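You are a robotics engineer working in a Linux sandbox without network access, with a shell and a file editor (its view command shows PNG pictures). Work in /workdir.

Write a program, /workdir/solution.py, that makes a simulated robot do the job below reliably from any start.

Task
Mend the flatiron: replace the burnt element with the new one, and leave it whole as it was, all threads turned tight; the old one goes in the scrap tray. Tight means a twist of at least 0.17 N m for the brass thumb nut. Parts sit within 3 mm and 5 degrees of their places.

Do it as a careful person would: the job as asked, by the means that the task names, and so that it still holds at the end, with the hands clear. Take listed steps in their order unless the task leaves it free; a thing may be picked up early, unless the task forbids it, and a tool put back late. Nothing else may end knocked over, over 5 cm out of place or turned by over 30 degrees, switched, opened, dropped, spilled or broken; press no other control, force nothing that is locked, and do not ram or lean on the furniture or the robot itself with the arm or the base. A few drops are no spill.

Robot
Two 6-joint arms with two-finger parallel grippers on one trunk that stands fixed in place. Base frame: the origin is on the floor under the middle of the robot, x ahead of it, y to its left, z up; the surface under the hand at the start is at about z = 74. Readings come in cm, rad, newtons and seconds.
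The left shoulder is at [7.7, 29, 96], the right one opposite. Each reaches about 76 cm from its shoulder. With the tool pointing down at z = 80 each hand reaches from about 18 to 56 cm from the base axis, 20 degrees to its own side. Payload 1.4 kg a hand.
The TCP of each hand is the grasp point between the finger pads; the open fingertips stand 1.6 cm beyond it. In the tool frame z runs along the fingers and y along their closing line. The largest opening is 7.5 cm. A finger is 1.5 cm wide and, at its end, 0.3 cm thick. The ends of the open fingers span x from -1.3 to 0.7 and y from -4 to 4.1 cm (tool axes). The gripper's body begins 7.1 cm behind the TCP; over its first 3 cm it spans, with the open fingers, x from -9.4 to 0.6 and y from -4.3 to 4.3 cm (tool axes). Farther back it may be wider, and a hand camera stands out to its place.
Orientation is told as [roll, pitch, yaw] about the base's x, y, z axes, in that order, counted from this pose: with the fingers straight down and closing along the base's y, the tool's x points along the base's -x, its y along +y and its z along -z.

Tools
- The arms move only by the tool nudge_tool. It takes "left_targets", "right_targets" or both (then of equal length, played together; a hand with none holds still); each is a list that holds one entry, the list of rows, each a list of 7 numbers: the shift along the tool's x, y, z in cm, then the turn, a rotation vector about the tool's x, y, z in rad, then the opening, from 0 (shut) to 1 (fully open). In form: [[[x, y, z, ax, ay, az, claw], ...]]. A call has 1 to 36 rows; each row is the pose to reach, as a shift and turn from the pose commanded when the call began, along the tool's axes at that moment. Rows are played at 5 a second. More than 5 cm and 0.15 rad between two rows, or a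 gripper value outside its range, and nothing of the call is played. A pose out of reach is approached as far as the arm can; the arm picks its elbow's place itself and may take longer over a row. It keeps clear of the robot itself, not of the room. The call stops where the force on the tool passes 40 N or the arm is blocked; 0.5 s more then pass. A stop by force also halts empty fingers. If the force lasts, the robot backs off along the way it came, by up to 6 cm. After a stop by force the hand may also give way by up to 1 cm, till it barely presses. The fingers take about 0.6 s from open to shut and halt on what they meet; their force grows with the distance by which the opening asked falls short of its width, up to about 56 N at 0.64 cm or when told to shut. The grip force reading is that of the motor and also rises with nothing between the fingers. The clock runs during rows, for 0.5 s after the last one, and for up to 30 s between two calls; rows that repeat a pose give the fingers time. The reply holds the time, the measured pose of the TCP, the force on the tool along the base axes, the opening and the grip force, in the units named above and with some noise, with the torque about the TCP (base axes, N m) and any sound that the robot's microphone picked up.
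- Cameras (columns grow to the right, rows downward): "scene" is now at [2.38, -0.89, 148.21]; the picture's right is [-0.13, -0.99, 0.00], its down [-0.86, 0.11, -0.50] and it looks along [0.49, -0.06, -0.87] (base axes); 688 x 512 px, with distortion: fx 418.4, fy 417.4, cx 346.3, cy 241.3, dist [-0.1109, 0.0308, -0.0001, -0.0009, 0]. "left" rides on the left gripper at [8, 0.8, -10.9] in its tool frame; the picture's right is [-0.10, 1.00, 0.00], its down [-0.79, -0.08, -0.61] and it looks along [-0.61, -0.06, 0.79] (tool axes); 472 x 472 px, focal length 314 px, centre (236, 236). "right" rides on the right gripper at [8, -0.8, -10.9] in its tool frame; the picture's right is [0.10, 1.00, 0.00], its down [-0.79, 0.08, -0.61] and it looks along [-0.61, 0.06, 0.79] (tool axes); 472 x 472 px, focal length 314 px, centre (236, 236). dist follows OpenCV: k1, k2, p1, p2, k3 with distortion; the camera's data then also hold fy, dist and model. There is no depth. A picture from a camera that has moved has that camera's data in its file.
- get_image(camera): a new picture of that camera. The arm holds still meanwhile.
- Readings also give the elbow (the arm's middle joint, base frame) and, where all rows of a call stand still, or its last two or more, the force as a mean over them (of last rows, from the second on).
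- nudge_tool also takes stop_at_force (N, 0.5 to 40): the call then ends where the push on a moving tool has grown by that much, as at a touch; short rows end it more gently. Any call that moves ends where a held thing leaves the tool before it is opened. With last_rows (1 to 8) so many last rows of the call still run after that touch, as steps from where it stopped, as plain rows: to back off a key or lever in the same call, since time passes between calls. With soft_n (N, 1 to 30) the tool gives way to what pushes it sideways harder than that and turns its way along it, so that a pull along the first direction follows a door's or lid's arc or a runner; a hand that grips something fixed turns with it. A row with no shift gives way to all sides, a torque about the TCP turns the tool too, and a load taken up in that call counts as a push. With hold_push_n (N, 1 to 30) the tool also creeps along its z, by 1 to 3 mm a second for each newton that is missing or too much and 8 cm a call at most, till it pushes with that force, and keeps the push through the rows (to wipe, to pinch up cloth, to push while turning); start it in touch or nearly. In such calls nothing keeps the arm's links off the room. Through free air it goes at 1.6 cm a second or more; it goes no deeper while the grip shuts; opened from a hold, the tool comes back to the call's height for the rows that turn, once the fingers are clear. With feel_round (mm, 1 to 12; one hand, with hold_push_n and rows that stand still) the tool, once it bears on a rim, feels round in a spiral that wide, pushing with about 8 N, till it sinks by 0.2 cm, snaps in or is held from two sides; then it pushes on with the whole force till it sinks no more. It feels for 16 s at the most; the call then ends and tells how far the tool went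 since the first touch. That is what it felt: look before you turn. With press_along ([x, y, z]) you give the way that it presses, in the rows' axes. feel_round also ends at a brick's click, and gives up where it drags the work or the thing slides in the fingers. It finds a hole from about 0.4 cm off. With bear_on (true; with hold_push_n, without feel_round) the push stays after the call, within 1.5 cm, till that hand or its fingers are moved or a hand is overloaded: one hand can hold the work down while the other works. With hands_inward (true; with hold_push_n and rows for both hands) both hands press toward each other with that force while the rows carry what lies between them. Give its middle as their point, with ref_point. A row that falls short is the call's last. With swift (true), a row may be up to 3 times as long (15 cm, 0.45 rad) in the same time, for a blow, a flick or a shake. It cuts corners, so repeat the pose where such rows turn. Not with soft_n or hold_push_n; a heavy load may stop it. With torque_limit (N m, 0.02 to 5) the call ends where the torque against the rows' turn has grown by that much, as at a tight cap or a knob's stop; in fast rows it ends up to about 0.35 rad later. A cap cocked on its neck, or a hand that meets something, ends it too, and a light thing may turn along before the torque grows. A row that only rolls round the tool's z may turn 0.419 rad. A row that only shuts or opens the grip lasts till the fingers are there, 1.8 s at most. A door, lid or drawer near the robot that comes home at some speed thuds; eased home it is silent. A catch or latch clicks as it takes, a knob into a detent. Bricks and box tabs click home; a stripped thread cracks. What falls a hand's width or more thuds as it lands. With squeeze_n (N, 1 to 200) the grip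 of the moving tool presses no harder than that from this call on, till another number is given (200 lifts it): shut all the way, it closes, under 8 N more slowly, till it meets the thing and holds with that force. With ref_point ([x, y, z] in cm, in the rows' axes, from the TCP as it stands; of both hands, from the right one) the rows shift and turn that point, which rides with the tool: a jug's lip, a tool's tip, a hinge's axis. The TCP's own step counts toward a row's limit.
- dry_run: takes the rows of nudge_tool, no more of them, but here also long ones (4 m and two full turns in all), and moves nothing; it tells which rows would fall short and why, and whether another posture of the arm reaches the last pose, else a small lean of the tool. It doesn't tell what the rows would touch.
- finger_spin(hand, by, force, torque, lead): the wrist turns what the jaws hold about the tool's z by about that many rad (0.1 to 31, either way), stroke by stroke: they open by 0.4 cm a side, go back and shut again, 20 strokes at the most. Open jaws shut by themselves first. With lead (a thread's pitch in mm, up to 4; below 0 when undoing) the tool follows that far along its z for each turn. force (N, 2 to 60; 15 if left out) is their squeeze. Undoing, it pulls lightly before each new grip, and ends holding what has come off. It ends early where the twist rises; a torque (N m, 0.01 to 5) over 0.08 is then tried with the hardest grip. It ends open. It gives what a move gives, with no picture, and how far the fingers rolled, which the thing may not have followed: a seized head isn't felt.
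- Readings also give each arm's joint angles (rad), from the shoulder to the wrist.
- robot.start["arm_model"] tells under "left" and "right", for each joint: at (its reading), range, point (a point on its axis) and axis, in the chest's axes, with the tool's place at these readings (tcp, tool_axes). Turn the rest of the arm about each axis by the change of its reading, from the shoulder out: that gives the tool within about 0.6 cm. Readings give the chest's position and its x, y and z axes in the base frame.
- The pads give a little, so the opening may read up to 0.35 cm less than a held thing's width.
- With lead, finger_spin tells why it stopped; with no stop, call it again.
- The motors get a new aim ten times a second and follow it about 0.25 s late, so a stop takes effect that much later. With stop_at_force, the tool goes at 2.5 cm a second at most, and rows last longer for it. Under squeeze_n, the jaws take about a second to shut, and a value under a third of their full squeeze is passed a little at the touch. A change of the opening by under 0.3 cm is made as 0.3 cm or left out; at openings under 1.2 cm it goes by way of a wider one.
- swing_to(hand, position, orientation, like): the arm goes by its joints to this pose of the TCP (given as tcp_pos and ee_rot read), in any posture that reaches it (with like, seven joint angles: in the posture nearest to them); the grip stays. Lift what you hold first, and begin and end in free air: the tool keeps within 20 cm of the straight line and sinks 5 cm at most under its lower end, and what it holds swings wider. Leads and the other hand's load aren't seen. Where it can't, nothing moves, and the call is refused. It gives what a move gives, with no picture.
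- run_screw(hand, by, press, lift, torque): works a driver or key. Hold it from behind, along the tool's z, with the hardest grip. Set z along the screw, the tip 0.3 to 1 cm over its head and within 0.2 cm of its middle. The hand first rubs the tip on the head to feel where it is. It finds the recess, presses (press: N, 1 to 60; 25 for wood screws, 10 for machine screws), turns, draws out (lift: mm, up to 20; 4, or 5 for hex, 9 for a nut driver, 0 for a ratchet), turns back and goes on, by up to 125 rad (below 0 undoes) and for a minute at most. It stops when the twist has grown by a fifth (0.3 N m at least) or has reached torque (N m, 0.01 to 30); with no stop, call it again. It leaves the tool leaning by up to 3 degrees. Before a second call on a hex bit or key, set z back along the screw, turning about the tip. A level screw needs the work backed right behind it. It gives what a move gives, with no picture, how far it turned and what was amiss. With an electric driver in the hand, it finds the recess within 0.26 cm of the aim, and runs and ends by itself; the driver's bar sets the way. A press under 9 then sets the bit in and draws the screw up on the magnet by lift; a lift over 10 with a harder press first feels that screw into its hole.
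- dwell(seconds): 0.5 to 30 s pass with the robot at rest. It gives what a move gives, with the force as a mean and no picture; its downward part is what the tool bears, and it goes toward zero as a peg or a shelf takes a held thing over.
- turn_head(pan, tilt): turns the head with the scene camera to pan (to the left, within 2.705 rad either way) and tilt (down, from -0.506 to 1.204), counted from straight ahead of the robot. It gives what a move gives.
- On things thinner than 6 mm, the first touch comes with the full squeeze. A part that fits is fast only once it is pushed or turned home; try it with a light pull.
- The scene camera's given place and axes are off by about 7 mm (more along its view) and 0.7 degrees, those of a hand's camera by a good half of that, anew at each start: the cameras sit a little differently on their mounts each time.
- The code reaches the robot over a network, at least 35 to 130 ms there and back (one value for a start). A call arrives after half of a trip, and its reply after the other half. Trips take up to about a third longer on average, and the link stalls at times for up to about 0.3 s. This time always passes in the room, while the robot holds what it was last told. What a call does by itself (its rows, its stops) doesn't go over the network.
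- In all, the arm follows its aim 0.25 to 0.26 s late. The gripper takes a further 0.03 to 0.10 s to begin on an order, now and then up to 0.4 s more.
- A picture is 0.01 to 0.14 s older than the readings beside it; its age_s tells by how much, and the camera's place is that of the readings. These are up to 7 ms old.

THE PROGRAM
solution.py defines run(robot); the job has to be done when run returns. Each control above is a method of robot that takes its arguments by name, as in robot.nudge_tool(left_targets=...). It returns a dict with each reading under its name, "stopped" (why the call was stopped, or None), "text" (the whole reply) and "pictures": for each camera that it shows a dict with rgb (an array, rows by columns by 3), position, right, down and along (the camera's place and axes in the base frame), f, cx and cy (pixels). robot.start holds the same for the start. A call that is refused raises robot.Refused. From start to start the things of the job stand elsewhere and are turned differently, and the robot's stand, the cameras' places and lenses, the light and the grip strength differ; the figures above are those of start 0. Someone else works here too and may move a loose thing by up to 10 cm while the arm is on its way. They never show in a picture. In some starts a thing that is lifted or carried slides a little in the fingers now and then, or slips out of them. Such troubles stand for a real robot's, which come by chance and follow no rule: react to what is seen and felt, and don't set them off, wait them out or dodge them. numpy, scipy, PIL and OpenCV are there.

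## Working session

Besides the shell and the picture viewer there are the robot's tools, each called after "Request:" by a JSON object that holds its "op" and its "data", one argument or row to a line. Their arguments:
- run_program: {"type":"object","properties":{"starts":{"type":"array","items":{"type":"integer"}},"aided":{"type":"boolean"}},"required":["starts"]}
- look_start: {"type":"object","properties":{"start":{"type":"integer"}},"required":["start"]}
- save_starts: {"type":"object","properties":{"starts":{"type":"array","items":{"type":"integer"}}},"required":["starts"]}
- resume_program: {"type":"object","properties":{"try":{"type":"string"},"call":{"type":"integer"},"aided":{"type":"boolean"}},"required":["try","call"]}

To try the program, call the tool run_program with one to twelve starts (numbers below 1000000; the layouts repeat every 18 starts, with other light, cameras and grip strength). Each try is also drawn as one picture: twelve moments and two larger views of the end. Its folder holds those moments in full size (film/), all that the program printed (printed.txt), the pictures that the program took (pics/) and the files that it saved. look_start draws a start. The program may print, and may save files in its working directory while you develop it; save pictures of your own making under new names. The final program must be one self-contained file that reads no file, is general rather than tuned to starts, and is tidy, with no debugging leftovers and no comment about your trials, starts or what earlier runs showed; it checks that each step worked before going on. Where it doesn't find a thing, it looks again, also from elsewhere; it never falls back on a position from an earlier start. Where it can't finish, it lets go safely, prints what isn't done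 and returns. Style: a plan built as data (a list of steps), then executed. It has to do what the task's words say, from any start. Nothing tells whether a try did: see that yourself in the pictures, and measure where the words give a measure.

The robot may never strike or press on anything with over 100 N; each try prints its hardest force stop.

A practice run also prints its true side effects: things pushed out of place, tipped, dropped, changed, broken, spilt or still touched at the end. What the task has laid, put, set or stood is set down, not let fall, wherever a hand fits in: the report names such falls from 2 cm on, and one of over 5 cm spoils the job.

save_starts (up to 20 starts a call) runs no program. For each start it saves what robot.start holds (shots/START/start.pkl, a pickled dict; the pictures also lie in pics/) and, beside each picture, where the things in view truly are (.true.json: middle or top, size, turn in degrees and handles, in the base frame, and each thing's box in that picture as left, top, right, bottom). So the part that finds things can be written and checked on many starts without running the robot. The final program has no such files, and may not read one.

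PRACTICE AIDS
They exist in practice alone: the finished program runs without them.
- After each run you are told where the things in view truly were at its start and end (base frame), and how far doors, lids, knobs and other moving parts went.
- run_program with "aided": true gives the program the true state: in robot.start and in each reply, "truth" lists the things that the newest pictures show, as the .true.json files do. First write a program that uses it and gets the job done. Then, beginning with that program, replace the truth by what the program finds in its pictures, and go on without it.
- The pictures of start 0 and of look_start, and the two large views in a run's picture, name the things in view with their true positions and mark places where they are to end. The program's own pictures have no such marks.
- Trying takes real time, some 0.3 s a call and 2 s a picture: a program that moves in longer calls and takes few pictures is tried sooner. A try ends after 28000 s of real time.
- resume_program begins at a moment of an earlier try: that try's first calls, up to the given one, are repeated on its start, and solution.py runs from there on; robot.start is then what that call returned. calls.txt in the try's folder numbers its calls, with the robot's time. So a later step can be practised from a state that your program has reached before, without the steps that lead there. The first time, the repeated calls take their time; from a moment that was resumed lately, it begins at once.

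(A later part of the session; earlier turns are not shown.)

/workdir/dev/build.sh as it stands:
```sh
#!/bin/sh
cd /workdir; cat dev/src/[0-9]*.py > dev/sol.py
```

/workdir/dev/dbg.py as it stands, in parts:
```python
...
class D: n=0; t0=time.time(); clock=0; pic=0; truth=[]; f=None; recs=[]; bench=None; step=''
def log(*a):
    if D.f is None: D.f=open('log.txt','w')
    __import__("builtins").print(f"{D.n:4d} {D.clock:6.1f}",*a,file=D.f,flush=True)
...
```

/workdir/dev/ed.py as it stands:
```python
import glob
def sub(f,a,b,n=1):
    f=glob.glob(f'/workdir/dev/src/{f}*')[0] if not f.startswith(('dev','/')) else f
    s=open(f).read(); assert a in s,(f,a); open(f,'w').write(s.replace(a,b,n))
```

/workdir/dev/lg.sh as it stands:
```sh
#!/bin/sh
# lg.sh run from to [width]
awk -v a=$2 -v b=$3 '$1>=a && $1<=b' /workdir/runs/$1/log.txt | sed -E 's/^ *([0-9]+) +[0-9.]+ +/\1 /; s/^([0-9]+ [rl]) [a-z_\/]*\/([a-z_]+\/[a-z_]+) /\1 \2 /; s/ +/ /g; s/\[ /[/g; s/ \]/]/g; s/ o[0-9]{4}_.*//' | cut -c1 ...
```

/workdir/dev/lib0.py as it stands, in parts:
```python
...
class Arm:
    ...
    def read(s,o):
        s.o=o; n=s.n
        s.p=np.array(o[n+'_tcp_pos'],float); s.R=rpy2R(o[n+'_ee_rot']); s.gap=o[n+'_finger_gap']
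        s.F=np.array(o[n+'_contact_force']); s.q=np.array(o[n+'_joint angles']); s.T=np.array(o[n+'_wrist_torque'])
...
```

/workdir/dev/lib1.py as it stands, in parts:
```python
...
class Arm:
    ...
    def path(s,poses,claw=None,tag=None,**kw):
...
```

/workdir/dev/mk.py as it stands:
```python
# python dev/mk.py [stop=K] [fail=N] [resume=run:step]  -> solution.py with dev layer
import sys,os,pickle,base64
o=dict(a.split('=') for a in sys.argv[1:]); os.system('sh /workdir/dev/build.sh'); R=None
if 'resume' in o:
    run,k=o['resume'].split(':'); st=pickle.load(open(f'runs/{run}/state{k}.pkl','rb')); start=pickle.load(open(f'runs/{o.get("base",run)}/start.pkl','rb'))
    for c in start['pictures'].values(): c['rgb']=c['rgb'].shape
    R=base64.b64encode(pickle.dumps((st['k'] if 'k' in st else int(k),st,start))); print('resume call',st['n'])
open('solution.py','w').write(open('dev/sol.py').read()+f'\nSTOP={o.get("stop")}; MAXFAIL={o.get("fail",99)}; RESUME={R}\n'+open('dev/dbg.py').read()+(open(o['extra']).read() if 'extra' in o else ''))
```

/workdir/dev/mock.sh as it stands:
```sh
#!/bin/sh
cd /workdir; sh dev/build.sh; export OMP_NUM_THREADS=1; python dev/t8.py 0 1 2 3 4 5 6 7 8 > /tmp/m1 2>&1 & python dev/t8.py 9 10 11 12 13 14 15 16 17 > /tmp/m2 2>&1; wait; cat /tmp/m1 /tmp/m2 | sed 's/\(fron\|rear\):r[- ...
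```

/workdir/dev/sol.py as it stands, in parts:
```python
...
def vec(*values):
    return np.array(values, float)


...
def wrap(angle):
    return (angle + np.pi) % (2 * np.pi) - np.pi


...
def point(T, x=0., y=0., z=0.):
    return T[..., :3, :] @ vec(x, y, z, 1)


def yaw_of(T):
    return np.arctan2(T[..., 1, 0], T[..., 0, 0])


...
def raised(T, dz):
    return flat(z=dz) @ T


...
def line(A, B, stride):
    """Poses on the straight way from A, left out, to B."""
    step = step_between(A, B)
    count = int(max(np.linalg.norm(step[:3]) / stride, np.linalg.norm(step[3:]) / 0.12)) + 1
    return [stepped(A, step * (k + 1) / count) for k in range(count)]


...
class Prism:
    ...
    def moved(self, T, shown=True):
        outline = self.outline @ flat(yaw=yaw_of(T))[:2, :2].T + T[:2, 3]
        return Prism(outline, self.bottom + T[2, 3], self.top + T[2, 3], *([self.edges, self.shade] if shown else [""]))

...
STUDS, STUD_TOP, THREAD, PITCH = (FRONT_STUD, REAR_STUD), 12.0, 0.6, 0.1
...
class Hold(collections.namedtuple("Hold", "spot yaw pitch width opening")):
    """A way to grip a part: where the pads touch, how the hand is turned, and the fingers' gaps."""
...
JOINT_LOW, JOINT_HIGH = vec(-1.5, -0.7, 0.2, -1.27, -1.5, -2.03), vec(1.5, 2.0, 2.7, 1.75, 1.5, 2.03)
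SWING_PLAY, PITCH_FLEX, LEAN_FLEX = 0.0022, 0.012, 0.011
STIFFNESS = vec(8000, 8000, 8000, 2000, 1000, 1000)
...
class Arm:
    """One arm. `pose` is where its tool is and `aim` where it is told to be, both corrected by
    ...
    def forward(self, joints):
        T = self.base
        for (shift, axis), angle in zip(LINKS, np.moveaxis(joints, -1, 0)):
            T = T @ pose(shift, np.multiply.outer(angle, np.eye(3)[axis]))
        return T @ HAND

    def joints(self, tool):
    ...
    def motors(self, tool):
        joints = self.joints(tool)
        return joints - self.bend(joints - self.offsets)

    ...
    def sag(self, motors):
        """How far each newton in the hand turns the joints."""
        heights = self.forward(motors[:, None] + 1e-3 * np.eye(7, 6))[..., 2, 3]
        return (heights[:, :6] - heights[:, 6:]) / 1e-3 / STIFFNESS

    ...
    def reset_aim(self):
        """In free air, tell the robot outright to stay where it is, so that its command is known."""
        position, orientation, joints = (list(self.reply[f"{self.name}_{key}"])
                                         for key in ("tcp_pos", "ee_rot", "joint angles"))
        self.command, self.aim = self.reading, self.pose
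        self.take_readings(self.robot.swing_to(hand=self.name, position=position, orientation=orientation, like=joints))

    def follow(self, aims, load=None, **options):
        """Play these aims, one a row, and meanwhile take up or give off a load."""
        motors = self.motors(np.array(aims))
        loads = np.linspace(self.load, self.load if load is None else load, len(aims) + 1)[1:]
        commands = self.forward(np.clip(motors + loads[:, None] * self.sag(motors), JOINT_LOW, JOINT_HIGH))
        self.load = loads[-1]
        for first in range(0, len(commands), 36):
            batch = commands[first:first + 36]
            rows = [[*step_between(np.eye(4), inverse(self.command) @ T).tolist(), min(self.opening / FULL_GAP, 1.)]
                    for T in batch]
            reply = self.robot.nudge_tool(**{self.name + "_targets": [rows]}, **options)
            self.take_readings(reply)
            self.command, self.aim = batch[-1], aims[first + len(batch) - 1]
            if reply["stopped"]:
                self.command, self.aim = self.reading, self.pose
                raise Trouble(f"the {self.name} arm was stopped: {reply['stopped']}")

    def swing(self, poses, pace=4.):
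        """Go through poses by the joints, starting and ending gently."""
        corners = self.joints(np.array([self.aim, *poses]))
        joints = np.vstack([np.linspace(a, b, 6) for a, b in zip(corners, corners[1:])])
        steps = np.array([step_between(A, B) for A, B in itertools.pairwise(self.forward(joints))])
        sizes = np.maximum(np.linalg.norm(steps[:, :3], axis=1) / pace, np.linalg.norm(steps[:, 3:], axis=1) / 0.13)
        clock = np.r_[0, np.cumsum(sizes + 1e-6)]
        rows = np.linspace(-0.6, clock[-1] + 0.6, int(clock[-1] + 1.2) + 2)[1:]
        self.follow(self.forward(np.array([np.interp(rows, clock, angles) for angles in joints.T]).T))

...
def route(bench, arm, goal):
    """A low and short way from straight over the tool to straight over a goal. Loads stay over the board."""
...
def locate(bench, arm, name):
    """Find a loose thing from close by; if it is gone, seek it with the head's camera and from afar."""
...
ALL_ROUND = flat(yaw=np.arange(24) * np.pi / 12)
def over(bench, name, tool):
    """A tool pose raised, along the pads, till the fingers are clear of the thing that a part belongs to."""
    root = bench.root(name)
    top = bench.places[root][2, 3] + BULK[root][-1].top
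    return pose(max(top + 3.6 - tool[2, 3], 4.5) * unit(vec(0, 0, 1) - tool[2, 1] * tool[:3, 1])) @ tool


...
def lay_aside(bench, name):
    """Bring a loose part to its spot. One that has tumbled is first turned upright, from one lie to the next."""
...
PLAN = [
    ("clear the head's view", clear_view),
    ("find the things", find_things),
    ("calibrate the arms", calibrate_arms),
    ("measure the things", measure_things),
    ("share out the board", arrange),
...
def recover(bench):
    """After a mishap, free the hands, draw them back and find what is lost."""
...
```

```bash
cd /workdir && cp solution_034_clean.py solution.py; sh dev/lg.sh 039_start158 760 790 200 | grep -v " T \|stops so far: [0-9]'\]$" | head -60; sed -n '761,790p' runs/039_start158/calls.txt | tr '\n' ';'
```

```text
760 STEP 18 shove 15 0
761 r carry_out/limbo 1 [51.48 -2.45 84.30 y99.1 t[-0.6 9.8]] lag [0.17 0.02 0.1][0.1 -0.4 -0.2] F [2.3, 1.1, -0.1] tw 0.01 g 2.61 0.1
762 r carry_out/limbo 2 [51.47 -2.45 84.30 y99.1 t[-0.6 9.8]] lag [0.17 0.02 0.1][0.1 -0.4 -0.2] F [1.8, 0.3, 0.2] tw -0.05 g 2.61 0.0
763 TEXT ['stops so far: 1', 'stopped in row 10 (right hand): the arm was blocked; the commanded pose is now the measured one']
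763 TROUBLE the right arm was stopped: stopped in row 10 (right hand): the arm was blocked; the commanded pose is now the measured one
763 r limbo/swing 10 [25.54 -23.19 93.71 y93.2 t[-1.3 -0.1]] lag [0. 0. 0.][0. 0. 0.] F [-1.4, -0.8, -0.8] tw 0.01 g 2.61 0.1
765 r carry_out/limbo 5 [26.92 -23.20 98.77 y93.2 t[1.5 0.1]] lag [0.6 0.14 0.76][0.3 -1.6 -0.] F [-0.9, -0.3, -0.6] tw -0.01 g 2.61 0.0
766 r limbo/swing 20 [52.13 -2.93 85.60 y99.2 t[0.1 9.4]] lag [0.83 -0.45 1.39][-0.3 -1.1 -0.3] F [-2.1, -0.8, -0.3] tw 0.01 g 2.61 0.1
767 r carry_out/limbo 1 [51.82 -3.08 84.15 y98.8 t[-1.5 8.6]] lag [0.52 -0.61 -0.06][-1.1 0.5 -0.3] F [2.5, 1.3, -0.3] tw -0.01 g 2.61 0.0
768 TEXT ['stops so far: 2', 'stopped in row 2 (right hand): the arm was blocked; the commanded pose is now the measured one']
768 TROUBLE the right arm was stopped: stopped in row 2 (right hand): the arm was blocked; the commanded pose is now the measured one
768 r carry_out/limbo 2 [51.23 -3.38 83.36 y98.5 t[-3.3 7.8]] lag [0. 0. 0.][0. 0. 0.] F [1.4, 1.0, -0.5] tw 0.01 g 2.61 0.0
768 RECOVER
769 TEXT ['stops so far: 3', 'stopped in row 14 (right hand): the arm was blocked; the commanded pose is now the measured one']
769 TROUBLE the right arm was stopped: stopped in row 14 (right hand): the arm was blocked; the commanded pose is now the measured one
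769 r travel/swing 14 [26.92 -41.89 98.53 y151.3 t[10.4 -4.3]] lag [0. 0. 0.][0. 0. 0.] F [-1.8, 0.4, -0.5] tw 0.01 g 2.61 0.0
769 RECOVER
772 r carry_out/limbo 1 [26.69 -41.77 98.00 y151.2 t[10. -4.1]] lag [-0.23 0.12 -0.53][0.2 0.4 -0.1] F [-0.3, 0.3, -0.9] tw 0.01 g 2.61 0.0
773 r carry_out/limbo 2 [26.70 -41.78 98.00 y151.2 t[10. -4.1]] lag [-0.22 0.11 -0.53][0.2 0.4 -0.1] F [-0.5, 0.3, -1.0] tw 0.0 g 2.61 0.0
774 r limbo/swing 10 [26.28 -23.51 95.11 y93.5 t[-0. -0.5]] lag [-0.04 -0.16 0.1][-0.4 -0. 0.2] F [0.1, -0.5, 0.7] tw 0.0 g 2.61 0.0
776 r carry_out/limbo 3 [26.22 -23.44 97.80 y93.4 t[-0.2 -0.5]] lag [-0.11 -0.1 -0.21][-0.3 0.1 0.1] F [0.3, -0.6, -1.2] tw 0.0 g 2.61 0.0
777 r limbo/swing 12 [26.73 -41.67 98.38 y151.3 t[9.9 -4.3]] lag [-0.19 0.22 -0.15][-0. 0.5 -0.1] F [0.8, 0.3, 0.6] tw -0.01 g 2.61 0.0
778 r carry_out/limbo 1 [26.72 -41.70 98.38 y151.5 t[9.9 -4.3]] lag [-0.2 0.2 -0.15][-0. 0.5 0.1] F [0.1, 0.5, -0.2] tw 0.0 g 2.61 0.2
779 r carry_out/limbo 2 [26.73 -41.71 98.38 y151.5 t[9.9 -4.3]] lag [-0.19 0.18 -0.15][-0. 0.5 0.1] F [-0.2, 0.2, -0.2] tw 0.05 g 2.61 0.1
780 r limbo/swing 10 [26.43 -23.55 94.08 y93.5 t[-0. -0.3]] lag [0.11 -0.2 0.07][-0.2 -0. 0.2] F [1.0, -0.2, 0.1] tw -0.01 g 2.61 0.1
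782 r carry_out/limbo 4 [26.19 -23.41 96.81 y93.3 t[-0.3 -0.4]] lag [-0.14 -0.06 -0.2][-0.2 0.3 0.] F [0.0, -0.3, -0.8] tw 0.01 g 2.61 0.0
783 r limbo/swing 12 [26.76 -41.74 98.59 y151.6 t[10.2 -4.4]] lag [-0.16 0.15 0.07][-0.2 0.2 0.2] F [-0.8, 0.5, 0.5] tw -0.01 g 2.61 0.0
784 r carry_out/limbo 1 [26.76 -41.74 98.59 y151.6 t[10.2 -4.4]] lag [-0.16 0.15 0.07][-0.2 0.2 0.2] F [-0.7, -0.3, 0.1] tw -0.01 g 2.61 0.0
785 r carry_out/limbo 2 [26.76 -41.74 98.59 y151.6 t[10.2 -4.4]] lag [-0.16 0.15 0.07][-0.2 0.2 0.2] F [-0.2, -0.4, -0.6] tw 0.02 g 2.61 0.1
786 r limbo/swing 10 [26.33 -23.40 93.45 y93.4 t[-0.3 -0.5]] lag [0. -0.06 -0.06][-0.3 0.2 0.1] F [-0.1, -0.4, 0.5] tw 0.02 g 2.61 0.0
788 r carry_out/limbo 4 [26.26 -23.40 96.19 y93.3 t[-0.3 -0.6]] lag [-0.07 -0.06 -0.32][-0.4 0.3 0.] F [0.5, 0.6, -0.2] tw 0.04 g 2.61 0.0
789 r limbo/swing 12 [26.76 -41.82 98.46 y151.2 t[10.1 -4.3]] lag [-0.16 0.07 -0.07][0. 0.2 -0.2] F [-0.7, -0.3, -0.3] tw -0.02 g 2.61 0.0
790 r carry_out/limbo 1 [26.76 -41.82 98.47 y151.2 t[10.1 -4.3]] lag [-0.16 0.07 -0.06][0. 0.2 -0.2] F [-1.3, 0.3, -1.2] tw 0.0 g 2.61 0.1
761 1004.8 s nudge_tool;762 1005.8 s nudge_tool;763 1008.8 s nudge_tool;764 1008.9 s get_image;765 1010.5 s nudge_tool;766 1015.1 s nudge_tool;767 1015.9 s nudge_tool;768 1017.3 s nudge_tool;769 1021.5 s nudge_tool;770 1022.3 s swing_to;771 1023.0 s swing_to;772 1023.8 s nudge_tool;773 1024.8 s nudge_tool;774 1027.4 s nudge_tool;775 1027.5 s get_image;776 1028.6 s nudge_tool;777 1031.7 s nudge_tool;778 1032.5 s nudge_tool;779 1033.5 s nudge_tool;780 1036.0 s nudge_tool;781 1036.1 s get_image;782 1037.5 s nudge_tool;783 1040.5 s nudge_tool;784 1041.2 s nudge_tool;785 1042.2 s nudge_tool;786 1044.8 s nudge_tool;787 1044.9 s get_image;788 1046.3 s nudge_tool;789 1049.2 s nudge_tool;790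 1050.0 s nudge_tool;
```

```bash
cd /workdir && cat > dev/x_limbo.py <<'E'

# practice: repeat one swing at several heights and paces, and see whether the iron is touched
def iron(b):
    b.robot.get_image(camera='right'); t=[t for t in D.truth if t['name']=='soleplate']
    return t and np.array([*t[0]['centre'][:2],t[0]['yaw']/6])
def go(tag,a,f,*x):
    aim=[]; o=Arm.follow; t=D.clock
    def spy(s,aims,**k): aim.append(aims[-1]); return o(s,aims,**k)
    Arm.follow=spy; why=''
    try: f(*x)
    except Trouble as e: why=str(e)[27:90]
    Arm.follow=o
    log('@',tag,f'{D.clock-t:.1f}s','err',np.degrees(a.joints(a.reading)-a.motors(aim[-1])).round(1),'pos',point(a.pose)-point(aim[-1]),'q',np.degrees(a.reply['right_joint angles']).round(0),why)
    if why: a.reset_aim()
    return why
def limbo(b):
    a=b.right; start=a.aim; a.opening=2.6
    holds=[Hold((3.7,0,STUD_TOP-.5),yaw,0,.45,2.6) for yaw in yaw_of(ALL_ROUND)]
    goal=over(b,'soleplate',b.places['soleplate']@min(holds,key=lambda h:abs(wrap(yaw_of(b.places['soleplate']@h.tool)-np.radians(93.3)))).tool)
    way=route(b,a,goal); ref=np.array([24.9,-19.1,-87/6]); ramp=np.clip((np.arange(41)-3)/14,0,1)
    still=lambda:a.follow([a.aim])
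    for pace,dz in TRIALS:
        log('@ ---',pace,dz)
        go('in',a,a.swing,raised(way,dz*ramp),pace)
        go('still',a,still); go('still',a,still)
        now=iron(b); log('@ iron',now)
        if np.abs(now-ref).max()>.15: break
        go('up',a,a.follow,line(a.aim,raised(way[-1],max(dz,0)+3),1.))
        go('out',a,a.swing,raised(way,(max(dz,0)+3)*ramp)[::-1],1.)
        go('still',a,still); go('still',a,still)
    raise KeyboardInterrupt
TRIALS=[(1,3),(2,3),(3,3),(4,3),(4,2),(4,1),(2,0),(3,0),(4,0)]
for k in (21,18,15,13,10,7): PLAN[k:k]=[(f"shove {k}",limbo)]
TITLES=[s[0] for s in PLAN]+["let go safely"]
E
python dev/mk.py resume=037_start158:18 extra=dev/x_limbo.py
```

```text
resume call 760
```

Request:
{"op": "resume_program", "data": {
  "try": "037_start158",
  "call": 760,
  "aided": true
}}

```text
start 158: the program ran to its end; ended at 1101 s after 63 calls; force stops 0; side effects: none; picture: runs/040_start158/film.png
truly, at the start (base frame, cm): soleplate middle [42.7, -3.7, 80.9], turned -140.0 degrees; new element middle [26.8, -38.0, 76.6], turned -138.0 degrees; chrome cover middle [42.7, -3.7, 78.0], turned -140.0 degrees; red heat knob middle [43.4, -3.1, 80.9], turned -140.0 degrees; black iron handle middle [43.6, -2.9, 82.9], turned -140.0 degrees; brass thumb nut middle [47.0, 0.0, 86.3], turned -140.0 degrees; brass thumb nut middle [39.8, -6.1, 86.3], turned -140.0 degrees; scrap top [70.3, 2.2, 75.3], turned -138.0 degrees; iron repair board middle [42.7, -10.4, 74.8], turned -138.0 degrees; iron leaflet middle [59.8, -29.5, 87.3], turned -138.0 degrees
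truly, at the end (base frame, cm): soleplate middle [24.9, -19.1, 80.9], turned -87.0 degrees; new element middle [24.8, -19.0, 76.6], turned -87.0 degrees; pressure plate middle [42.1, -3.2, 76.0], turned -173.0 degrees; thermostat middle [44.2, -2.9, 78.1], turned -173.0 degrees; chrome cover middle [36.3, -19.6, 77.2], turned -85.0 degrees; red heat knob middle [49.6, -17.0, 75.5], turned -108.0 degrees; black iron handle middle [34.6, 1.5, 77.5], turned -142.0 degrees; brass thumb nut middle [45.6, -21.4, 75.7], turned -6.0 degrees; brass thumb nut middle [45.1, -12.6, 75.7], turned 22.0 degrees; burnt element middle [45.8, -2.9, 75.8], turned -170.0 degrees; scrap top [70.3, 2.2, 75.3], turned -138.0 degrees; iron leaflet middle [59.8, -29.5, 87.3], turned -138.0 degrees; iron repair board middle [42.7, -10.4, 74.8], turned -138.0 degrees
                              ~~~^^^^
IndexError: list index out of range

Couldn't shove 15: list index out of range.
CRASHED lock-t:.1f}s','err',np.degrees(a.joints(a.reading)-a.motors(aim[-1])).round(1),'pos',point(a.pose)-point(aim[-1]),'q',np.degrees(a.reply['right_joint angles']).round(0),why)
                                                                                  ~~~^^^^
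IndexError: list index out of range

Couldn't shove 15: list index out of range.
CRASHED lock-t:.1f}s','err',np.degrees(a.joints(a.reading)-a.motors(aim[-1])).round(1),'pos',point(a.pose)-point(aim[-1]),'q',np.degrees(a.reply['right_joint angles']).round(0),why)
                                                                                  ~~~^^^^
IndexError: list index out of range

Couldn't shove 15: list index out of range.
CRASHED lock-t:.1f}s','err',np.degrees(a.joints(a.reading)-a.motors(aim[-1])).round(1),'pos',point(a.pose)-point(aim[-1]),'q',np.degrees(a.reply['right_joint angles']).round(0),why)
                                                                                  ~~~^^^^
IndexError: list index out of range

Couldn't shove 15: list index out of range.
CRASHED lock-t:.1f}s','err',np.degrees(a.joints(a.reading)-a.motors(aim[-1])).round(1),'pos',point(a.pose)-point(aim[-1]),'q',np.degrees(a.reply['right_joint angles']).round(0),why)
                                                                                  ~~~^^^^
IndexError: list index out of range

Couldn't shove 15: list index out of range.
CRASHED lock-t:.1f}s','err',np.degrees(a.joints(a.reading)-a.motors(aim[-1])).round(1),'pos',point(a.pose)-point(aim[-1]),'q',np.degrees(a.reply['right_joint angles']).round(0),why)
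                                                                                  ~~~^^^^
IndexError: list index out of range

Couldn't shove 15: list index out of range.
CRASHED lock-t:.1f}s','err',np.degrees(a.joints(a.reading)-a.motors(aim[-1])).round(1),'pos',point(a.pose)-point(aim[-1]),'q',np.degrees(a.reply['right_joint angles']).round(0),why)
                                                                                  ~~~^^^^
IndexError: list index out of range

Couldn't shove 15: list index out of range.
Not done: shove 15; put on the plate; put on the thermostat; put on the cover; shove 18; put on the knob; put on the handle; tighten the front nut; shove 21; tighten the rear nut; scrap the burnt element; put the iron back; inspect the iron; draw the hands back.
```

```bash
cd /workdir && cp solution_034_clean.py solution.py; grep "@" runs/040_start158/log.txt | sed -E 's/ +/ /g; s/^ ?[0-9]+ [0-9.]+ @//' | cut -c1-170
```

```text
 --- 1 3
 in 1012.4s err [ 0.1 0.1 -0. -0.5 -0.3 0.1] pos [0.17 0.17 0. ] q [ 7. -10. 0. 122. 75. 90. 97.] 
 still 0.7s err [ 0.1 0.1 -0. -0.5 -0.3 0.1] pos [0.17 0.17 0. ] q [ 7. -10. 0. 122. 75. 90. 97.] 
 still 0.8s err [ 0.1 0.1 0. -0.5 -0.3 0.1] pos [ 0.17 0.17 -0.01] q [ 7. -10. 0. 122. 75. 90. 97.] 
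 iron [ 24.9 -19.1 -14.5]
 log('@',tag,f'{D.clock-t:.1f}s','err',np.degrees(a.joints(a.reading)-a.motors(aim[-1])).round(1),'pos',point(a.pose)-point(aim[-1]),'q',np.degrees(a.reply['right_joint a
 --- 1 3
 in 4.9s err [-0.1 0.3 -0.6 0.3 0.2 -0.3] pos [ 0.15 -0.14 0.14] q [ 7. -10. 0. 122. 76. 91. 97.] 
 still 0.8s err [-0.1 0.3 -0.6 0.4 0.2 -0.1] pos [ 0.14 -0.13 0.15] q [ 7. -10. 0. 122. 76. 91. 97.] 
 still 0.8s err [-0.1 0.3 -0.6 0.4 0.2 -0.1] pos [ 0.14 -0.13 0.14] q [ 7. -10. 0. 122. 76. 91. 97.] 
 iron [ 24.9 -19.1 -14.5]
 log('@',tag,f'{D.clock-t:.1f}s','err',np.degrees(a.joints(a.reading)-a.motors(aim[-1])).round(1),'pos',point(a.pose)-point(aim[-1]),'q',np.degrees(a.reply['right_joint a
 --- 1 3
 in 4.8s err [-0.3 -0.1 -0.1 0.2 0.1 -0.5] pos [ 0.01 -0.22 0.07] q [ 7. -11. 0. 122. 75. 91. 96.] 
 still 0.8s err [-0.3 -0.1 -0.1 0.2 0.1 -0.5] pos [-0. -0.22 0.07] q [ 7. -11. 0. 122. 75. 91. 96.] 
 still 0.8s err [-0.3 -0.1 -0.1 0.2 0.1 -0.5] pos [-0. -0.22 0.07] q [ 7. -11. 0. 122. 75. 91. 96.] 
 iron [ 24.9 -19.1 -14.5]
 log('@',tag,f'{D.clock-t:.1f}s','err',np.degrees(a.joints(a.reading)-a.motors(aim[-1])).round(1),'pos',point(a.pose)-point(aim[-1]),'q',np.degrees(a.reply['right_joint a
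 --- 1 3
 in 4.7s err [-0.1 0.1 -0.2 0.1 0.2 -0.2] pos [ 0.07 -0.14 0.03] q [ 7. -10. 0. 122. 75. 91. 97.] 
 still 0.8s err [-0. 0.1 -0.2 0.1 0.1 -0.3] pos [ 0.05 -0.1 0.03] q [ 7. -10. 0. 122. 75. 91. 97.] 
 still 0.8s err [-0. 0.1 -0.2 0.1 0.1 -0.3] pos [ 0.04 -0.1 0.03] q [ 7. -10. 0. 122. 75. 91. 97.] 
 iron [ 24.9 -19.1 -14.5]
 log('@',tag,f'{D.clock-t:.1f}s','err',np.degrees(a.joints(a.reading)-a.motors(aim[-1])).round(1),'pos',point(a.pose)-point(aim[-1]),'q',np.degrees(a.reply['right_joint a
 --- 1 3
 in 4.8s err [-0.3 0.2 -0.4 0.2 0.1 -0.4] pos [ 0.14 -0.18 0.08] q [ 7. -10. 0. 122. 75. 91. 96.] 
 still 0.8s err [-0.2 0.3 -0.4 0.2 0.1 -0.3] pos [ 0.12 -0.13 0.07] q [ 7. -10. 0. 122. 75. 91. 97.] 
 still 0.8s err [-0.2 0.3 -0.4 0.2 0.1 -0.4] pos [ 0.12 -0.13 0.06] q [ 7. -10. 0. 122. 75. 91. 97.] 
 iron [ 24.9 -19.1 -14.5]
 log('@',tag,f'{D.clock-t:.1f}s','err',np.degrees(a.joints(a.reading)-a.motors(aim[-1])).round(1),'pos',point(a.pose)-point(aim[-1]),'q',np.degrees(a.reply['right_joint a
 --- 1 3
 in 4.8s err [ 0.1 0.2 -0.3 0.2 0.3 0.2] pos [ 0.11 -0.1 0.04] q [ 7. -10. 0. 122. 75. 91. 97.] 
 still 0.8s err [ 0. 0.3 -0.3 0.2 0.3 0.1] pos [ 0.08 -0.1 0.01] q [ 7. -10. 0. 122. 75. 91. 97.] 
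 still 0.7s err [ 0. 0.3 -0.3 0.2 0.3 0.1] pos [ 0.08 -0.1 0.01] q [ 7. -10. 0. 122. 75. 91. 97.] 
 iron [ 24.9 -19.1 -14.5]
 log('@',tag,f'{D.clock-t:.1f}s','err',np.degrees(a.joints(a.reading)-a.motors(aim[-1])).round(1),'pos',point(a.pose)-point(aim[-1]),'q',np.degrees(a.reply['right_joint a
 --- 1 3
 in 4.8s err [-0.4 0.3 -0.4 0.4 0.1 -0.7] pos [ 0.03 -0.23 0.08] q [ 7. -10. 0. 122. 76. 91. 96.] 
 still 0.8s err [-0.3 0.2 -0.4 0.4 0.2 -0.5] pos [ 0.01 -0.22 0.06] q [ 7. -10. 0. 122. 76. 91. 96.] 
 still 0.8s err [-0.3 0.2 -0.3 0.4 0.2 -0.5] pos [ 0.01 -0.22 0.05] q [ 7. -10. 0. 122. 76. 91. 96.] 
 iron [ 24.9 -19.1 -14.5]
 log('@',tag,f'{D.clock-t:.1f}s','err',np.degrees(a.joints(a.reading)-a.motors(aim[-1])).round(1),'pos',point(a.pose)-point(aim[-1]),'q',np.degrees(a.reply['right_joint a
 --- 1 3
 in 4.7s err [-0.2 0.1 -0.4 0.3 0.4 -0.2] pos [ 0.1 -0.23 0.08] q [ 7. -10. 0. 122. 75. 91. 97.] 
 still 0.8s err [-0.3 0.1 -0.4 0.3 0.2 -0.2] pos [ 0.08 -0.19 0.12] q [ 7. -11. 0. 122. 75. 91. 97.] 
 still 0.8s err [-0.3 0.1 -0.4 0.3 0.2 -0.2] pos [ 0.08 -0.19 0.12] q [ 7. -11. 0. 122. 75. 91. 97.] 
 iron [ 24.9 -19.1 -14.5]
 log('@',tag,f'{D.clock-t:.1f}s','err',np.degrees(a.joints(a.reading)-a.motors(aim[-1])).round(1),'pos',point(a.pose)-point(aim[-1]),'q',np.degrees(a.reply['right_joint a
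```

```bash
cd /workdir && sed -i "s/go('up',a,a.follow,line(a.aim,raised(way\[-1\],max(dz,0)+3),1.))/go('up',a,a.follow,[raised(way[-1],3.2)]*2)/; s/raised(way,(max(dz,0)+3)\*ramp)\[::-1\],1.)/raised(way,3.2*ramp)[::-1],1.)/; s/go('still',a,still); go('still',a,still)/go('still',a,still)/; s/^TRIALS=.*/TRIALS=[(2,3),(3,3),(4,3),(4,3),(2,0),(3,0),(4,2),(4,1),(4,0)]/" dev/x_limbo.py && python dev/mk.py resume=037_start158:18 extra=dev/x_limbo.py fail=0
```

```text
resume call 760
```

Request:
{"op": "resume_program", "data": {
  "try": "037_start158",
  "call": 760,
  "aided": true
}}

```text
start 158: the program ran to its end; ended at 1010 s after 4 calls; force stops 0; side effects: none; picture: runs/041_start158/film.png
truly, at the start (base frame, cm): soleplate middle [42.7, -3.7, 80.9], turned -140.0 degrees; new element middle [26.8, -38.0, 76.6], turned -138.0 degrees; chrome cover middle [42.7, -3.7, 78.0], turned -140.0 degrees; red heat knob middle [43.4, -3.1, 80.9], turned -140.0 degrees; black iron handle middle [43.6, -2.9, 82.9], turned -140.0 degrees; brass thumb nut middle [47.0, 0.0, 86.3], turned -140.0 degrees; brass thumb nut middle [39.8, -6.1, 86.3], turned -140.0 degrees; scrap top [70.3, 2.2, 75.3], turned -138.0 degrees; iron repair board middle [42.7, -10.4, 74.8], turned -138.0 degrees; iron leaflet middle [59.8, -29.5, 87.3], turned -138.0 degrees
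truly, at the end (base frame, cm): soleplate middle [24.9, -19.1, 80.9], turned -87.0 degrees; new element middle [24.8, -19.0, 76.6], turned -87.0 degrees; pressure plate middle [42.1, -3.2, 76.0], turned -173.0 degrees; thermostat middle [44.2, -2.9, 78.1], turned -173.0 degrees; chrome cover middle [36.3, -19.6, 77.2], turned -85.0 degrees; red heat knob middle [49.6, -17.0, 75.5], turned -108.0 degrees; black iron handle middle [34.6, 1.5, 77.5], turned -142.0 degrees; brass thumb nut middle [45.6, -21.4, 75.7], turned -6.0 degrees; brass thumb nut middle [45.1, -12.6, 75.7], turned 22.0 degrees; burnt element middle [45.8, -2.9, 75.8], turned -170.0 degrees; scrap top [70.3, 2.2, 75.3], turned -138.0 degrees; iron repair board middle [42.7, -10.4, 74.8], turned -138.0 degrees; iron leaflet middle [59.8, -29.5, 87.3], turned -138.0 degrees
CRASHED lock-t:.1f}s','err',np.degrees(a.joints(a.reading)-a.motors(aim[-1])).round(1),'pos',point(a.pose)-point(aim[-1]),'q',np.degrees(a.reply['right_joint angles']).round(0),why)
                                                                                  ~~~^^^^
IndexError: list index out of range

Couldn't shove 15: list index out of range.
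dev stop at shove 15
```

```bash
cd /workdir && cp solution_034_clean.py solution.py; grep "@" runs/041_start158/log.txt | sed -E 's/ +/ /g; s/^ ?[0-9]+ [0-9.]+ @//; s/q \[[^]]*\]//' | grep -v "^ up" | cut -c1-150
```

```text
 --- 2 3
 in 1008.2s err [ 0.5 0.6 0.8 -0.4 -0.3 0.6] pos [-0.31 0.28 -0.56]  
 still 0.8s err [ 0.5 0.6 0.8 -0.3 -0.3 0.6] pos [-0.3 0.28 -0.55]  
 iron [ 24.9 -19.1 -14.5]
 log('@',tag,f'{D.clock-t:.1f}s','err',np.degrees(a.joints(a.reading)-a.motors(aim[-1])).round(1),'pos',point(a.pose)-point(aim[-1]),'q',np.degrees(a.
```

```bash
cd /workdir && sed -i "s/go('up',a,a.follow,\[raised(way\[-1\],3.2)\]\*2)/go('up',a,lambda:a.follow([raised(way[-1],3.2)]*2))/" dev/x_limbo.py && grep -n "'up'" dev/x_limbo.py && python dev/mk.py resume=037_start158:18 extra=dev/x_limbo.py fail=0
```

```text
28:        go('up',a,lambda:a.follow([raised(way[-1],3.2)]*2))
resume call 760
```

Request:
{"op": "resume_program", "data": {
  "try": "037_start158",
  "call": 760,
  "aided": true
}}

```text
start 158: the program ran to its end; ended at 1084 s after 40 calls; force stops 0; side effects: none; picture: runs/042_start158/film.png
truly, at the start (base frame, cm): soleplate middle [42.7, -3.7, 80.9], turned -140.0 degrees; new element middle [26.8, -38.0, 76.6], turned -138.0 degrees; chrome cover middle [42.7, -3.7, 78.0], turned -140.0 degrees; red heat knob middle [43.4, -3.1, 80.9], turned -140.0 degrees; black iron handle middle [43.6, -2.9, 82.9], turned -140.0 degrees; brass thumb nut middle [47.0, 0.0, 86.3], turned -140.0 degrees; brass thumb nut middle [39.8, -6.1, 86.3], turned -140.0 degrees; scrap top [70.3, 2.2, 75.3], turned -138.0 degrees; iron repair board middle [42.7, -10.4, 74.8], turned -138.0 degrees; iron leaflet middle [59.8, -29.5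, 87.3], turned -138.0 degrees
truly, at the end (base frame, cm): soleplate middle [23.1, -20.8, 80.9], turned -100.0 degrees; new element middle [23.1, -20.7, 76.6], turned -100.0 degrees; pressure plate middle [42.1, -3.2, 76.0], turned -173.0 degrees; thermostat middle [44.2, -2.9, 78.1], turned -173.0 degrees; chrome cover middle [36.3, -19.6, 77.2], turned -85.0 degrees; red heat knob middle [49.6, -17.0, 75.5], turned -108.0 degrees; black iron handle middle [34.6, 1.5, 77.5], turned -142.0 degrees; brass thumb nut middle [45.6, -21.4, 75.7], turned -6.0 degrees; brass thumb nut middle [45.1, -12.6, 75.7], turned 22.0 degrees; burnt element middle [45.8, -2.9, 75.8], turned -170.0 degrees; scrap top [70.3, 2.2, 75.3], turned -138.0 degrees; iron repair board middle [42.7, -10.4, 74.8], turned -138.0 degrees; iron leaflet middle [59.8, -29.5, 87.3], turned -138.0 degrees
dev stop at shove 15
```

```bash
cd /workdir && cp solution_034_clean.py solution.py; grep "@" runs/042_start158/log.txt | sed -E 's/ +/ /g; s/^ ?[0-9]+ [0-9.]+ @//; s/q \[[^]]*\]//' | grep -v "^ up" | cut -c1-150
```

```text
 --- 2 3
 in 1008.2s err [ 0.5 0.6 0.8 -0.4 -0.3 0.6] pos [-0.31 0.28 -0.56]  
 still 0.8s err [ 0.5 0.6 0.8 -0.3 -0.3 0.6] pos [-0.3 0.28 -0.55]  
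 iron [ 24.9 -19.1 -14.5]
 out 9.0s err [-0.2 1.5 -0.9 1.6 0.4 -0.2] pos [-0.39 -0.62 -1. ]  
 still 0.8s err [-0.2 0.2 -0.9 0.1 0.2 -0.1] pos [ 0.42 -0.19 0.27]  
 --- 3 3
 in 3.2s err [ 0.5 0. 1.2 -0.7 -0.2 0.4] pos [-0.33 0.26 -0.52]  
 still 0.7s err [ 0.4 -0. 1.8 -0.7 -0.2 0.3] pos [-0.59 0.19 -0.76]  
 iron [ 24.9 -19.1 -14.5]
 out 8.5s err [-0.2 1.7 -2.1 2.1 0.4 -0.1] pos [-0.16 -0.57 -0.69]  
 still 0.8s err [-0.1 0.9 -2.5 1.1 0.4 -0.1] pos [ 0.48 -0.2 0.33]  
 --- 4 3
 in 3.1s err [ 0.7 0.2 3. -3.2 -0. 0.7] pos [-0.2 0.32 -1.37]  stopped in row 10 (right hand): the arm was blocked; the comman
 still 0.8s err [-0.2 -0.1 1.7 -0.4 -0.1 -0.1] pos [-0.67 -0.13 -0.68]  
 iron [ 24.9 -19.1 -14.5]
 out 8.6s err [-0.1 0.3 0.3 0.3 0.3 0. ] pos [-0.1 -0.43 -0.5 ]  
 still 0.8s err [-0.2 0.3 -0.2 -0. 0.3 0. ] pos [ 0.2 -0.29 -0.23]  
 --- 4 3
 in 3.1s err [ 0. 0.7 2.7 -2. -0.4 0. ] pos [-0.52 0.09 -1.37]  stopped in row 10 (right hand): the arm was blocked; the comman
 still 0.8s err [-0. -0.2 0. -0. 0. -0. ] pos [ 0.02 -0.03 0.04]  
 iron [ 24.9 -19.1 -14.5]
 out 8.6s err [-0.1 0.8 -0.9 1.4 0.4 -0. ] pos [-0.23 -0.4 -0.37]  
 still 0.7s err [-0.1 0.2 -0.6 0.3 0.3 0. ] pos [ 0.16 -0.21 0.07]  
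 --- 2 0
 in 4.4s err [-0.1 0.2 1.2 -0.2 -0.3 -0.2] pos [-0.63 0.01 -0.59]  
 still 0.8s err [-0.1 0. 1. -0.3 -0.1 -0.1] pos [-0.41 -0.01 -0.42]  
 iron [ 24.9 -19.1 -14.5]
 out 8.6s err [-0.1 2.6 -1.7 2.9 0.4 0.1] pos [-0.81 -0.74 -1.63]  
 still 0.8s err [-0.2 2.9 -3.7 2.1 0.4 -0. ] pos [ 0.07 -0.37 -1.02]  
 --- 3 0
 in 3.2s err [ 0.3 0.1 0.8 -1.8 -0.5 0.3] pos [ 0.29 0.34 -0.31]  
 still 0.7s err [ 0.3 0.1 1.6 -0.6 -0.4 0.4] pos [-0.65 0.19 -0.67]  
 iron [ 23.1 -20.8 -16.67]
```

```bash
cd /workdir
python - <<'E'
import sys; sys.path.insert(0,'dev')
from ed import sub
sub('40','''        commands = self.forward(np.clip(motors + loads[:, None] * self.sag(motors), JOINT_LOW, JOINT_HIGH))
''','''        motors += loads[:, None] * self.sag(motors)
        motors += np.maximum(JOINT_LOW[2] - motors[:, 2:3], 0) * ELBOW_FOLD
        commands = self.forward(np.clip(motors, JOINT_LOW, JOINT_HIGH))
''')
sub('40','''SWING_PLAY, PITCH_FLEX''','''ELBOW_FOLD, JOINT_PACE = vec(0, -0.5, 1, -0.5, 0, 0), vec(0.13, 0.06, 0.06, 0.08, 0.13, 0.3)
SWING_PLAY, PITCH_FLEX''')
sub('40','''        """Go through poses by the joints, starting and ending gently."""''','''        """Go through poses by the joints, starting and ending gently; a joint that is hurried overshoots."""''')
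sub('40','''        sizes = np.maximum(np.linalg.norm(steps[:, :3], axis=1) / pace, np.linalg.norm(steps[:, 3:], axis=1) / 0.13)
''','''        sizes = np.max([np.linalg.norm(steps[:, :3], axis=1) / pace, np.linalg.norm(steps[:, 3:], axis=1) / 0.13,
                        np.abs(np.diff(joints, axis=0) / JOINT_PACE).max(1)], axis=0)
''')
s=open('dev/x_limbo.py').read()
import re
s=re.sub(r'TRIALS=.*','TRIALS=[(4,0),(4,0),(4,-.5),(4,-1),(4,-1.4),(4,-1.8),(4,-2.2),(4,-2.6)]',s)
s=s.replace("[::-1],1.)","[::-1],4.)").replace("    for pace,dz in TRIALS:","    go('high',a,lambda:a.follow(line(a.aim,raised(start,3),1.))); go('still',a,still); go('down',a,lambda:a.follow(line(a.aim,start,1.)))\n    for pace,dz in TRIALS:")
s=s.replace("go('up',a,lambda:a.follow([raised(way[-1],3.2)]*2))","go('up',a,lambda:a.follow(line(a.aim,raised(way[-1],3.2),2.)))")
open('dev/x_limbo.py','w').write(s)
E
python dev/mk.py resume=037_start158:18 extra=dev/x_limbo.py fail=0
```

```text
resume call 760
```

Request:
{"op": "resume_program", "data": {
  "try": "037_start158",
  "call": 760,
  "aided": true
}}

```text
start 158: the program ran to its end; ended at 1138 s after 51 calls; force stops 0; side effects: none; picture: runs/043_start158/film.png
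truly, at the start (base frame, cm): soleplate middle [42.7, -3.7, 80.9], turned -140.0 degrees; new element middle [26.8, -38.0, 76.6], turned -138.0 degrees; chrome cover middle [42.7, -3.7, 78.0], turned -140.0 degrees; red heat knob middle [43.4, -3.1, 80.9], turned -140.0 degrees; black iron handle middle [43.6, -2.9, 82.9], turned -140.0 degrees; brass thumb nut middle [47.0, 0.0, 86.3], turned -140.0 degrees; brass thumb nut middle [39.8, -6.1, 86.3], turned -140.0 degrees; scrap top [70.3, 2.2, 75.3], turned -138.0 degrees; iron repair board middle [42.7, -10.4, 74.8], turned -138.0 degrees; iron leaflet middle [59.8, -29.5, 87.3], turned -138.0 degrees
truly, at the end (base frame, cm): soleplate middle [24.9, -19.1, 80.9], turned -87.0 degrees; new element middle [24.8, -19.0, 76.6], turned -87.0 degrees; pressure plate middle [42.1, -3.2, 76.0], turned -173.0 degrees; thermostat middle [44.2, -2.9, 78.1], turned -173.0 degrees; chrome cover middle [36.3, -19.6, 77.2], turned -85.0 degrees; red heat knob middle [49.6, -17.0, 75.5], turned -108.0 degrees; black iron handle middle [34.6, 1.5, 77.5], turned -142.0 degrees; brass thumb nut middle [45.6, -21.4, 75.7], turned -6.0 degrees; brass thumb nut middle [45.1, -12.6, 75.7], turned 22.0 degrees; burnt element middle [45.8, -2.9, 75.8], turned -170.0 degrees; scrap top [70.3, 2.2, 75.3], turned -138.0 degrees; iron repair board middle [42.7, -10.4, 74.8], turned -138.0 degrees; scrap tray middle [70.3, 2.2, 76.3], turned -138.0 degrees; iron leaflet middle [59.8, -29.5, 87.3], turned -138.0 degrees
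dev stop at shove 15
```

```bash
cd /workdir && cp solution_034_clean.py solution.py; grep "@" runs/043_start158/log.txt | sed -E 's/ +/ /g; s/^ ?[0-9]+ [0-9.]+ @//; s/q \[[^]]*\]//' | grep -v "^ up" | cut -c1-150
```

```text
 high 1005.3s err [ 0.1 -5.2 10.1 -8.2 -0.1 0.2] pos [0.88 0.4 0.38]  
 still 0.8s err [-0. -5.5 9.9 -8.5 -0. 0.2] pos [1.08 0.48 0.68]  
 down 1.5s err [ 0. -2.3 2.7 -2.3 0. -0. ] pos [0.34 0.12 0.88]  
 --- 4 0
 in 6.8s err [ 0.4 -0.2 0.2 -0.6 -0.2 0.3] pos [ 0.08 0.28 -0.01]  
 still 0.8s err [ 0.4 -0.2 0.2 -0.6 -0.2 0.3] pos [ 0.09 0.28 -0.01]  
 iron [ 24.9 -19.1 -14.5]
 out 6.6s err [-0.2 1.3 -1.6 2.2 0.5 0. ] pos [-0.27 -0.59 -0.49]  
 still 0.8s err [-0.2 1. -1.6 0.9 0.5 0.1] pos [ 0.25 -0.35 -0.23]  
 --- 4 0
 in 6.8s err [ 0.3 0.3 -0.3 -0.2 -0.2 -0. ] pos [0.16 0.24 0.03]  
 still 0.8s err [ 0.3 0.2 -0.2 -0.2 -0.2 -0. ] pos [0.15 0.23 0.03]  
 iron [ 24.9 -19.1 -14.5]
 out 6.6s err [-0.1 -0.9 0.6 -0.2 0.5 0.1] pos [ 0.21 -0.31 0.46]  
 still 0.8s err [-0.1 -1. 1.3 -0.7 0.5 0.1] pos [ 0.17 -0.31 0.29]  
 --- 4 -0.5
 in 7.0s err [ 0.1 -0.1 -0. -0.3 -0.3 -0. ] pos [0.12 0.17 0.06]  
 still 0.7s err [ 0.1 0. -0.1 -0.2 -0.3 -0. ] pos [0.12 0.18 0.05]  
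 iron [ 24.9 -19.1 -14.5]
 out 6.6s err [-0.2 0.6 -1.2 1.3 0.3 0.1] pos [ 0.03 -0.38 -0.02]  
 still 0.8s err [-0.1 0.6 -1.4 0.7 0.4 0.1] pos [ 0.31 -0.26 0.05]  
 --- 4 -1
 in 7.0s err [-0.1 0.7 -0.3 -0.5 -0.3 -0.4] pos [ 0.27 0.14 -0.07]  
 still 0.7s err [-0.1 0.7 -0.3 -0.5 -0.3 -0.4] pos [ 0.27 0.14 -0.08]  
 iron [ 24.9 -19.1 -14.5]
 out 6.6s err [-0.1 0.2 -0.7 0.9 0.5 0.1] pos [ 0.07 -0.37 0.07]  
 still 0.8s err [-0.1 -0.1 -0.4 0.1 0.5 0.1] pos [ 0.3 -0.26 0.23]  
 --- 4 -1.4
 in 7.0s err [-0.1 0.1 -0.1 -0.4 -0.3 0.1] pos [0.2 0.14 0.01]  
 still 0.7s err [-0. 0.1 -0.1 -0.4 -0.3 0.1] pos [0.2 0.14 0.01]  
 iron [ 24.9 -19.1 -14.5]
 out 6.6s err [-0.1 -0.7 0.7 -0.1 0.4 0.1] pos [ 0.12 -0.35 0.28]  
 still 0.7s err [-0.1 -0.6 0.5 -0.3 0.5 0. ] pos [ 0.24 -0.31 0.28]  
 --- 4 -1.8
 in 7.0s err [-0. 0.3 -0.2 -0.2 -0.1 0.1] pos [0.16 0.09 0. ]  
 still 0.8s err [-0. 0.3 -0.2 -0.2 -0.1 0.1] pos [ 0.16 0.09 -0.01]  
 iron [ 24.9 -19.1 -14.5]
 out 6.6s err [-0.2 0.4 -0.9 0.9 0.4 -0.1] pos [ 0.1 -0.39 -0. ]  
 still 0.7s err [-0.2 0.7 -1.6 1. 0.3 0. ] pos [ 0.25 -0.32 0.04]  
 --- 4 -2.2
 in 7.0s err [ 0.2 0.4 -0.4 -0.3 -0.2 -0.1] pos [0.24 0.21 0.04]  
 still 0.8s err [ 0.2 0.4 -0.4 -0.3 -0.2 -0.1] pos [0.24 0.21 0.04]  
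 iron [ 24.9 -19.1 -14.5]
 out 6.8s err [-0.1 -0.8 0.7 -0. 0.6 0.2] pos [ 0.08 -0.32 0.32]  
 still 0.7s err [-0.1 -0.3 0.1 0. 0.6 0.1] pos [ 0.16 -0.29 0.16]  
 --- 4 -2.6
 in 7.2s err [ 0.1 0.1 -0. -0.5 -0.1 -0.2] pos [ 0.14 0.15 -0.01]  
 still 0.8s err [ 0. 0. 0. -0.5 -0.1 -0.2] pos [ 0.14 0.13 -0.01]  
 iron [ 24.9 -19.1 -14.5]
 out 6.6s err [-0.1 -0.2 0.5 0.8 0.3 0.1] pos [-0.3 -0.4 -0.15]  
 still 0.8s err [-0.2 -0.4 -0.9 0. 0.3 0.1] pos [ 0.48 -0.07 0.72]  
```

```bash
cd /workdir && python - <<'E'
import sys; sys.path.insert(0,'dev')
from ed import sub
sub('80','''def recover(bench):
    """After a mishap, free the hands, draw them back and find what is lost."""''','''def recover(bench, mishaps):
    """Free the hands, draw them back and find what is lost. If mishaps recur, the iron may have been moved."""''')
sub('80','''            lay_aside(bench, name)


def give_up''','''            lay_aside(bench, name)
    if bench.spots and mishaps % 3 == 2:
        locate(bench, bench.right, "soleplate")


def give_up''')
sub('80','''                recover(bench)
''','''                recover(bench, attempt)
''')
E
sh dev/build.sh && python dev/lint.py && awk 'length>120' dev/sol.py | wc -l && sh dev/mock.sh
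```

```text
unused local contour eye
unused local hides eye
undefined set() lines 1975
0
0 983 652 arr 5s 1 2.1 [291, 752, 921, 164] iron [ 26.9 -30.6] -126 sole:r3.1/-0.12 burn:r0.0/0.58 burn:l1.6/0.0 sole:r3.1/-0.12
1 943 634 arr 6s 1 2.2 [300, 863, 905, 122] iron [ 33.1 -37.8] -138 sole:r3.1/0.0 burn:l1.6/0.0 sole:r3.1/0.0
2 947 636 arr 5s 1 2.3 [292, 757, 926, 161] iron [ 26.2 -21. ] -99 sole:r3.1/-0.12 burn:l0.0/-0.01999999999999999 sole:r3.1/-0.12
3 950 632 arr 19s 10 2.1 [259, 865, 1051, 147] iron [ 36.2 -30.1] -131 sole:r3.1/-0.12 burn:l3.1/-0.62 sole:r3.1/-0.12
4 965 632 arr 5s 1 2.5 [300, 821, 1046, 206] iron [ 28.3 -35.4] -108 sole:r0.0/0.12 burn:l1.6/-0.12 sole:r0.0/0.12
5 993 653 arr 31s 16 1.7 [176, 891, 1090, 111] iron [ 37.1 -25.7] -121 sole:r3.1/0.0 burn:r3.1/-0.01999999999999999 burn:l1.6/-0.48 sole:r3.1/0.0
6 944 631 arr 5s 1 2.1 [300, 922, 971, 144] iron [ 34.  -31.4] -121 sole:r3.1/0.0 burn:l0.0/-0.26 sole:r3.1/0.0
7 974 650 arr 30s 16 1.6 [146, 907, 1078, 158] iron [ 37.4 -26.3] -120 sole:r3.1/-0.24 new :r3.1/0.33999999999999997 burn:l1.6/-0.36 sole:r3.1/-0.24
8 999 653 arr 27s 16 1.9 [37, 771, 1001, 230] iron [ 28.4 -12.8] -110 sole:l0.0/-0.36 burn:r1.6/0.0 burn:l0.0/-0.01999999999999999 sole:l0.0/-0.36
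9 937 632 arr 7s 2 2.3 [293, 773, 862, 155] iron [ 29.4 -18.7] -118 sole:r3.1/0.0 burn:r0.0/-0.26 sole:r3.1/0.0
10 946 630 arr 5s 1 2.5 [300, 684, 786, 154] iron [ 27.5 -22.1] -127 sole:r3.1/0.0 burn:r0.0/-0.13999999999999999 sole:r3.1/0.0
11 974 652 arr 4s 1 2.5 [300, 766, 823, 111] iron [ 27.2 -29. ] -119 sole:r3.1/0.0 burn:r1.6/0.12 burn:l0.0/-0.01999999999999999 sole:r3.1/0.0
12 951 632 arr 6s 1 2.1 [286, 833, 1047, 135] iron [ 31.1 -21. ] -78 sole:r3.1/-0.12 burn:l3.1/-0.01999999999999999 sole:r3.1/-0.12
13 981 651 arr 6s 1 2.5 [287, 820, 934, 130] iron [ 26.8 -25.5] -111 sole:r3.1/0.0 burn:r0.0/-0.01999999999999999 burn:l1.6/0.0 sole:r3.1/0.0
14 1002 656 arr 27s 16 1.4 [158, 564, 772, 91] iron [ 26. -23.] -118 sole:r3.1/-0.24 burn:r3.1/-0.5 burn:r0.0/-0.74 sole:r3.1/-0.24
15 956 633 arr 8s 3 2.3 [268, 839, 1052, 204] iron [ 30.  -29.8] -101 sole:r3.1/-0.36 burn:l-1.6/-0.48 sole:r3.1/-0.36
16 948 630 arr 5s 1 2.5 [288, 870, 908, 153] iron [ 30.8 -32. ] -116 sole:r3.1/0.0 burn:r-1.6/-0.48 sole:r3.1/0.0
17 1007 673 arr 30s 16 0.9 [59, 855, 1131, 112] iron [ 39.9 -28.1] -121 sole:r3.1/-0.12 new :r1.6/-0.36 burn:r0.0/-0.01999999999999999 burn:l1.6/-0.48 sole:r3.1/-0.36
```

```bash
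cd /workdir && rm -rf dev/src_044 && cp -r dev/src dev/src_044 && cp dev/sol.py solution.py && cp dev/sol.py solution_044_clean.py && grep -c "truth\|pickle\|open(" solution.py
```

```text
0
```

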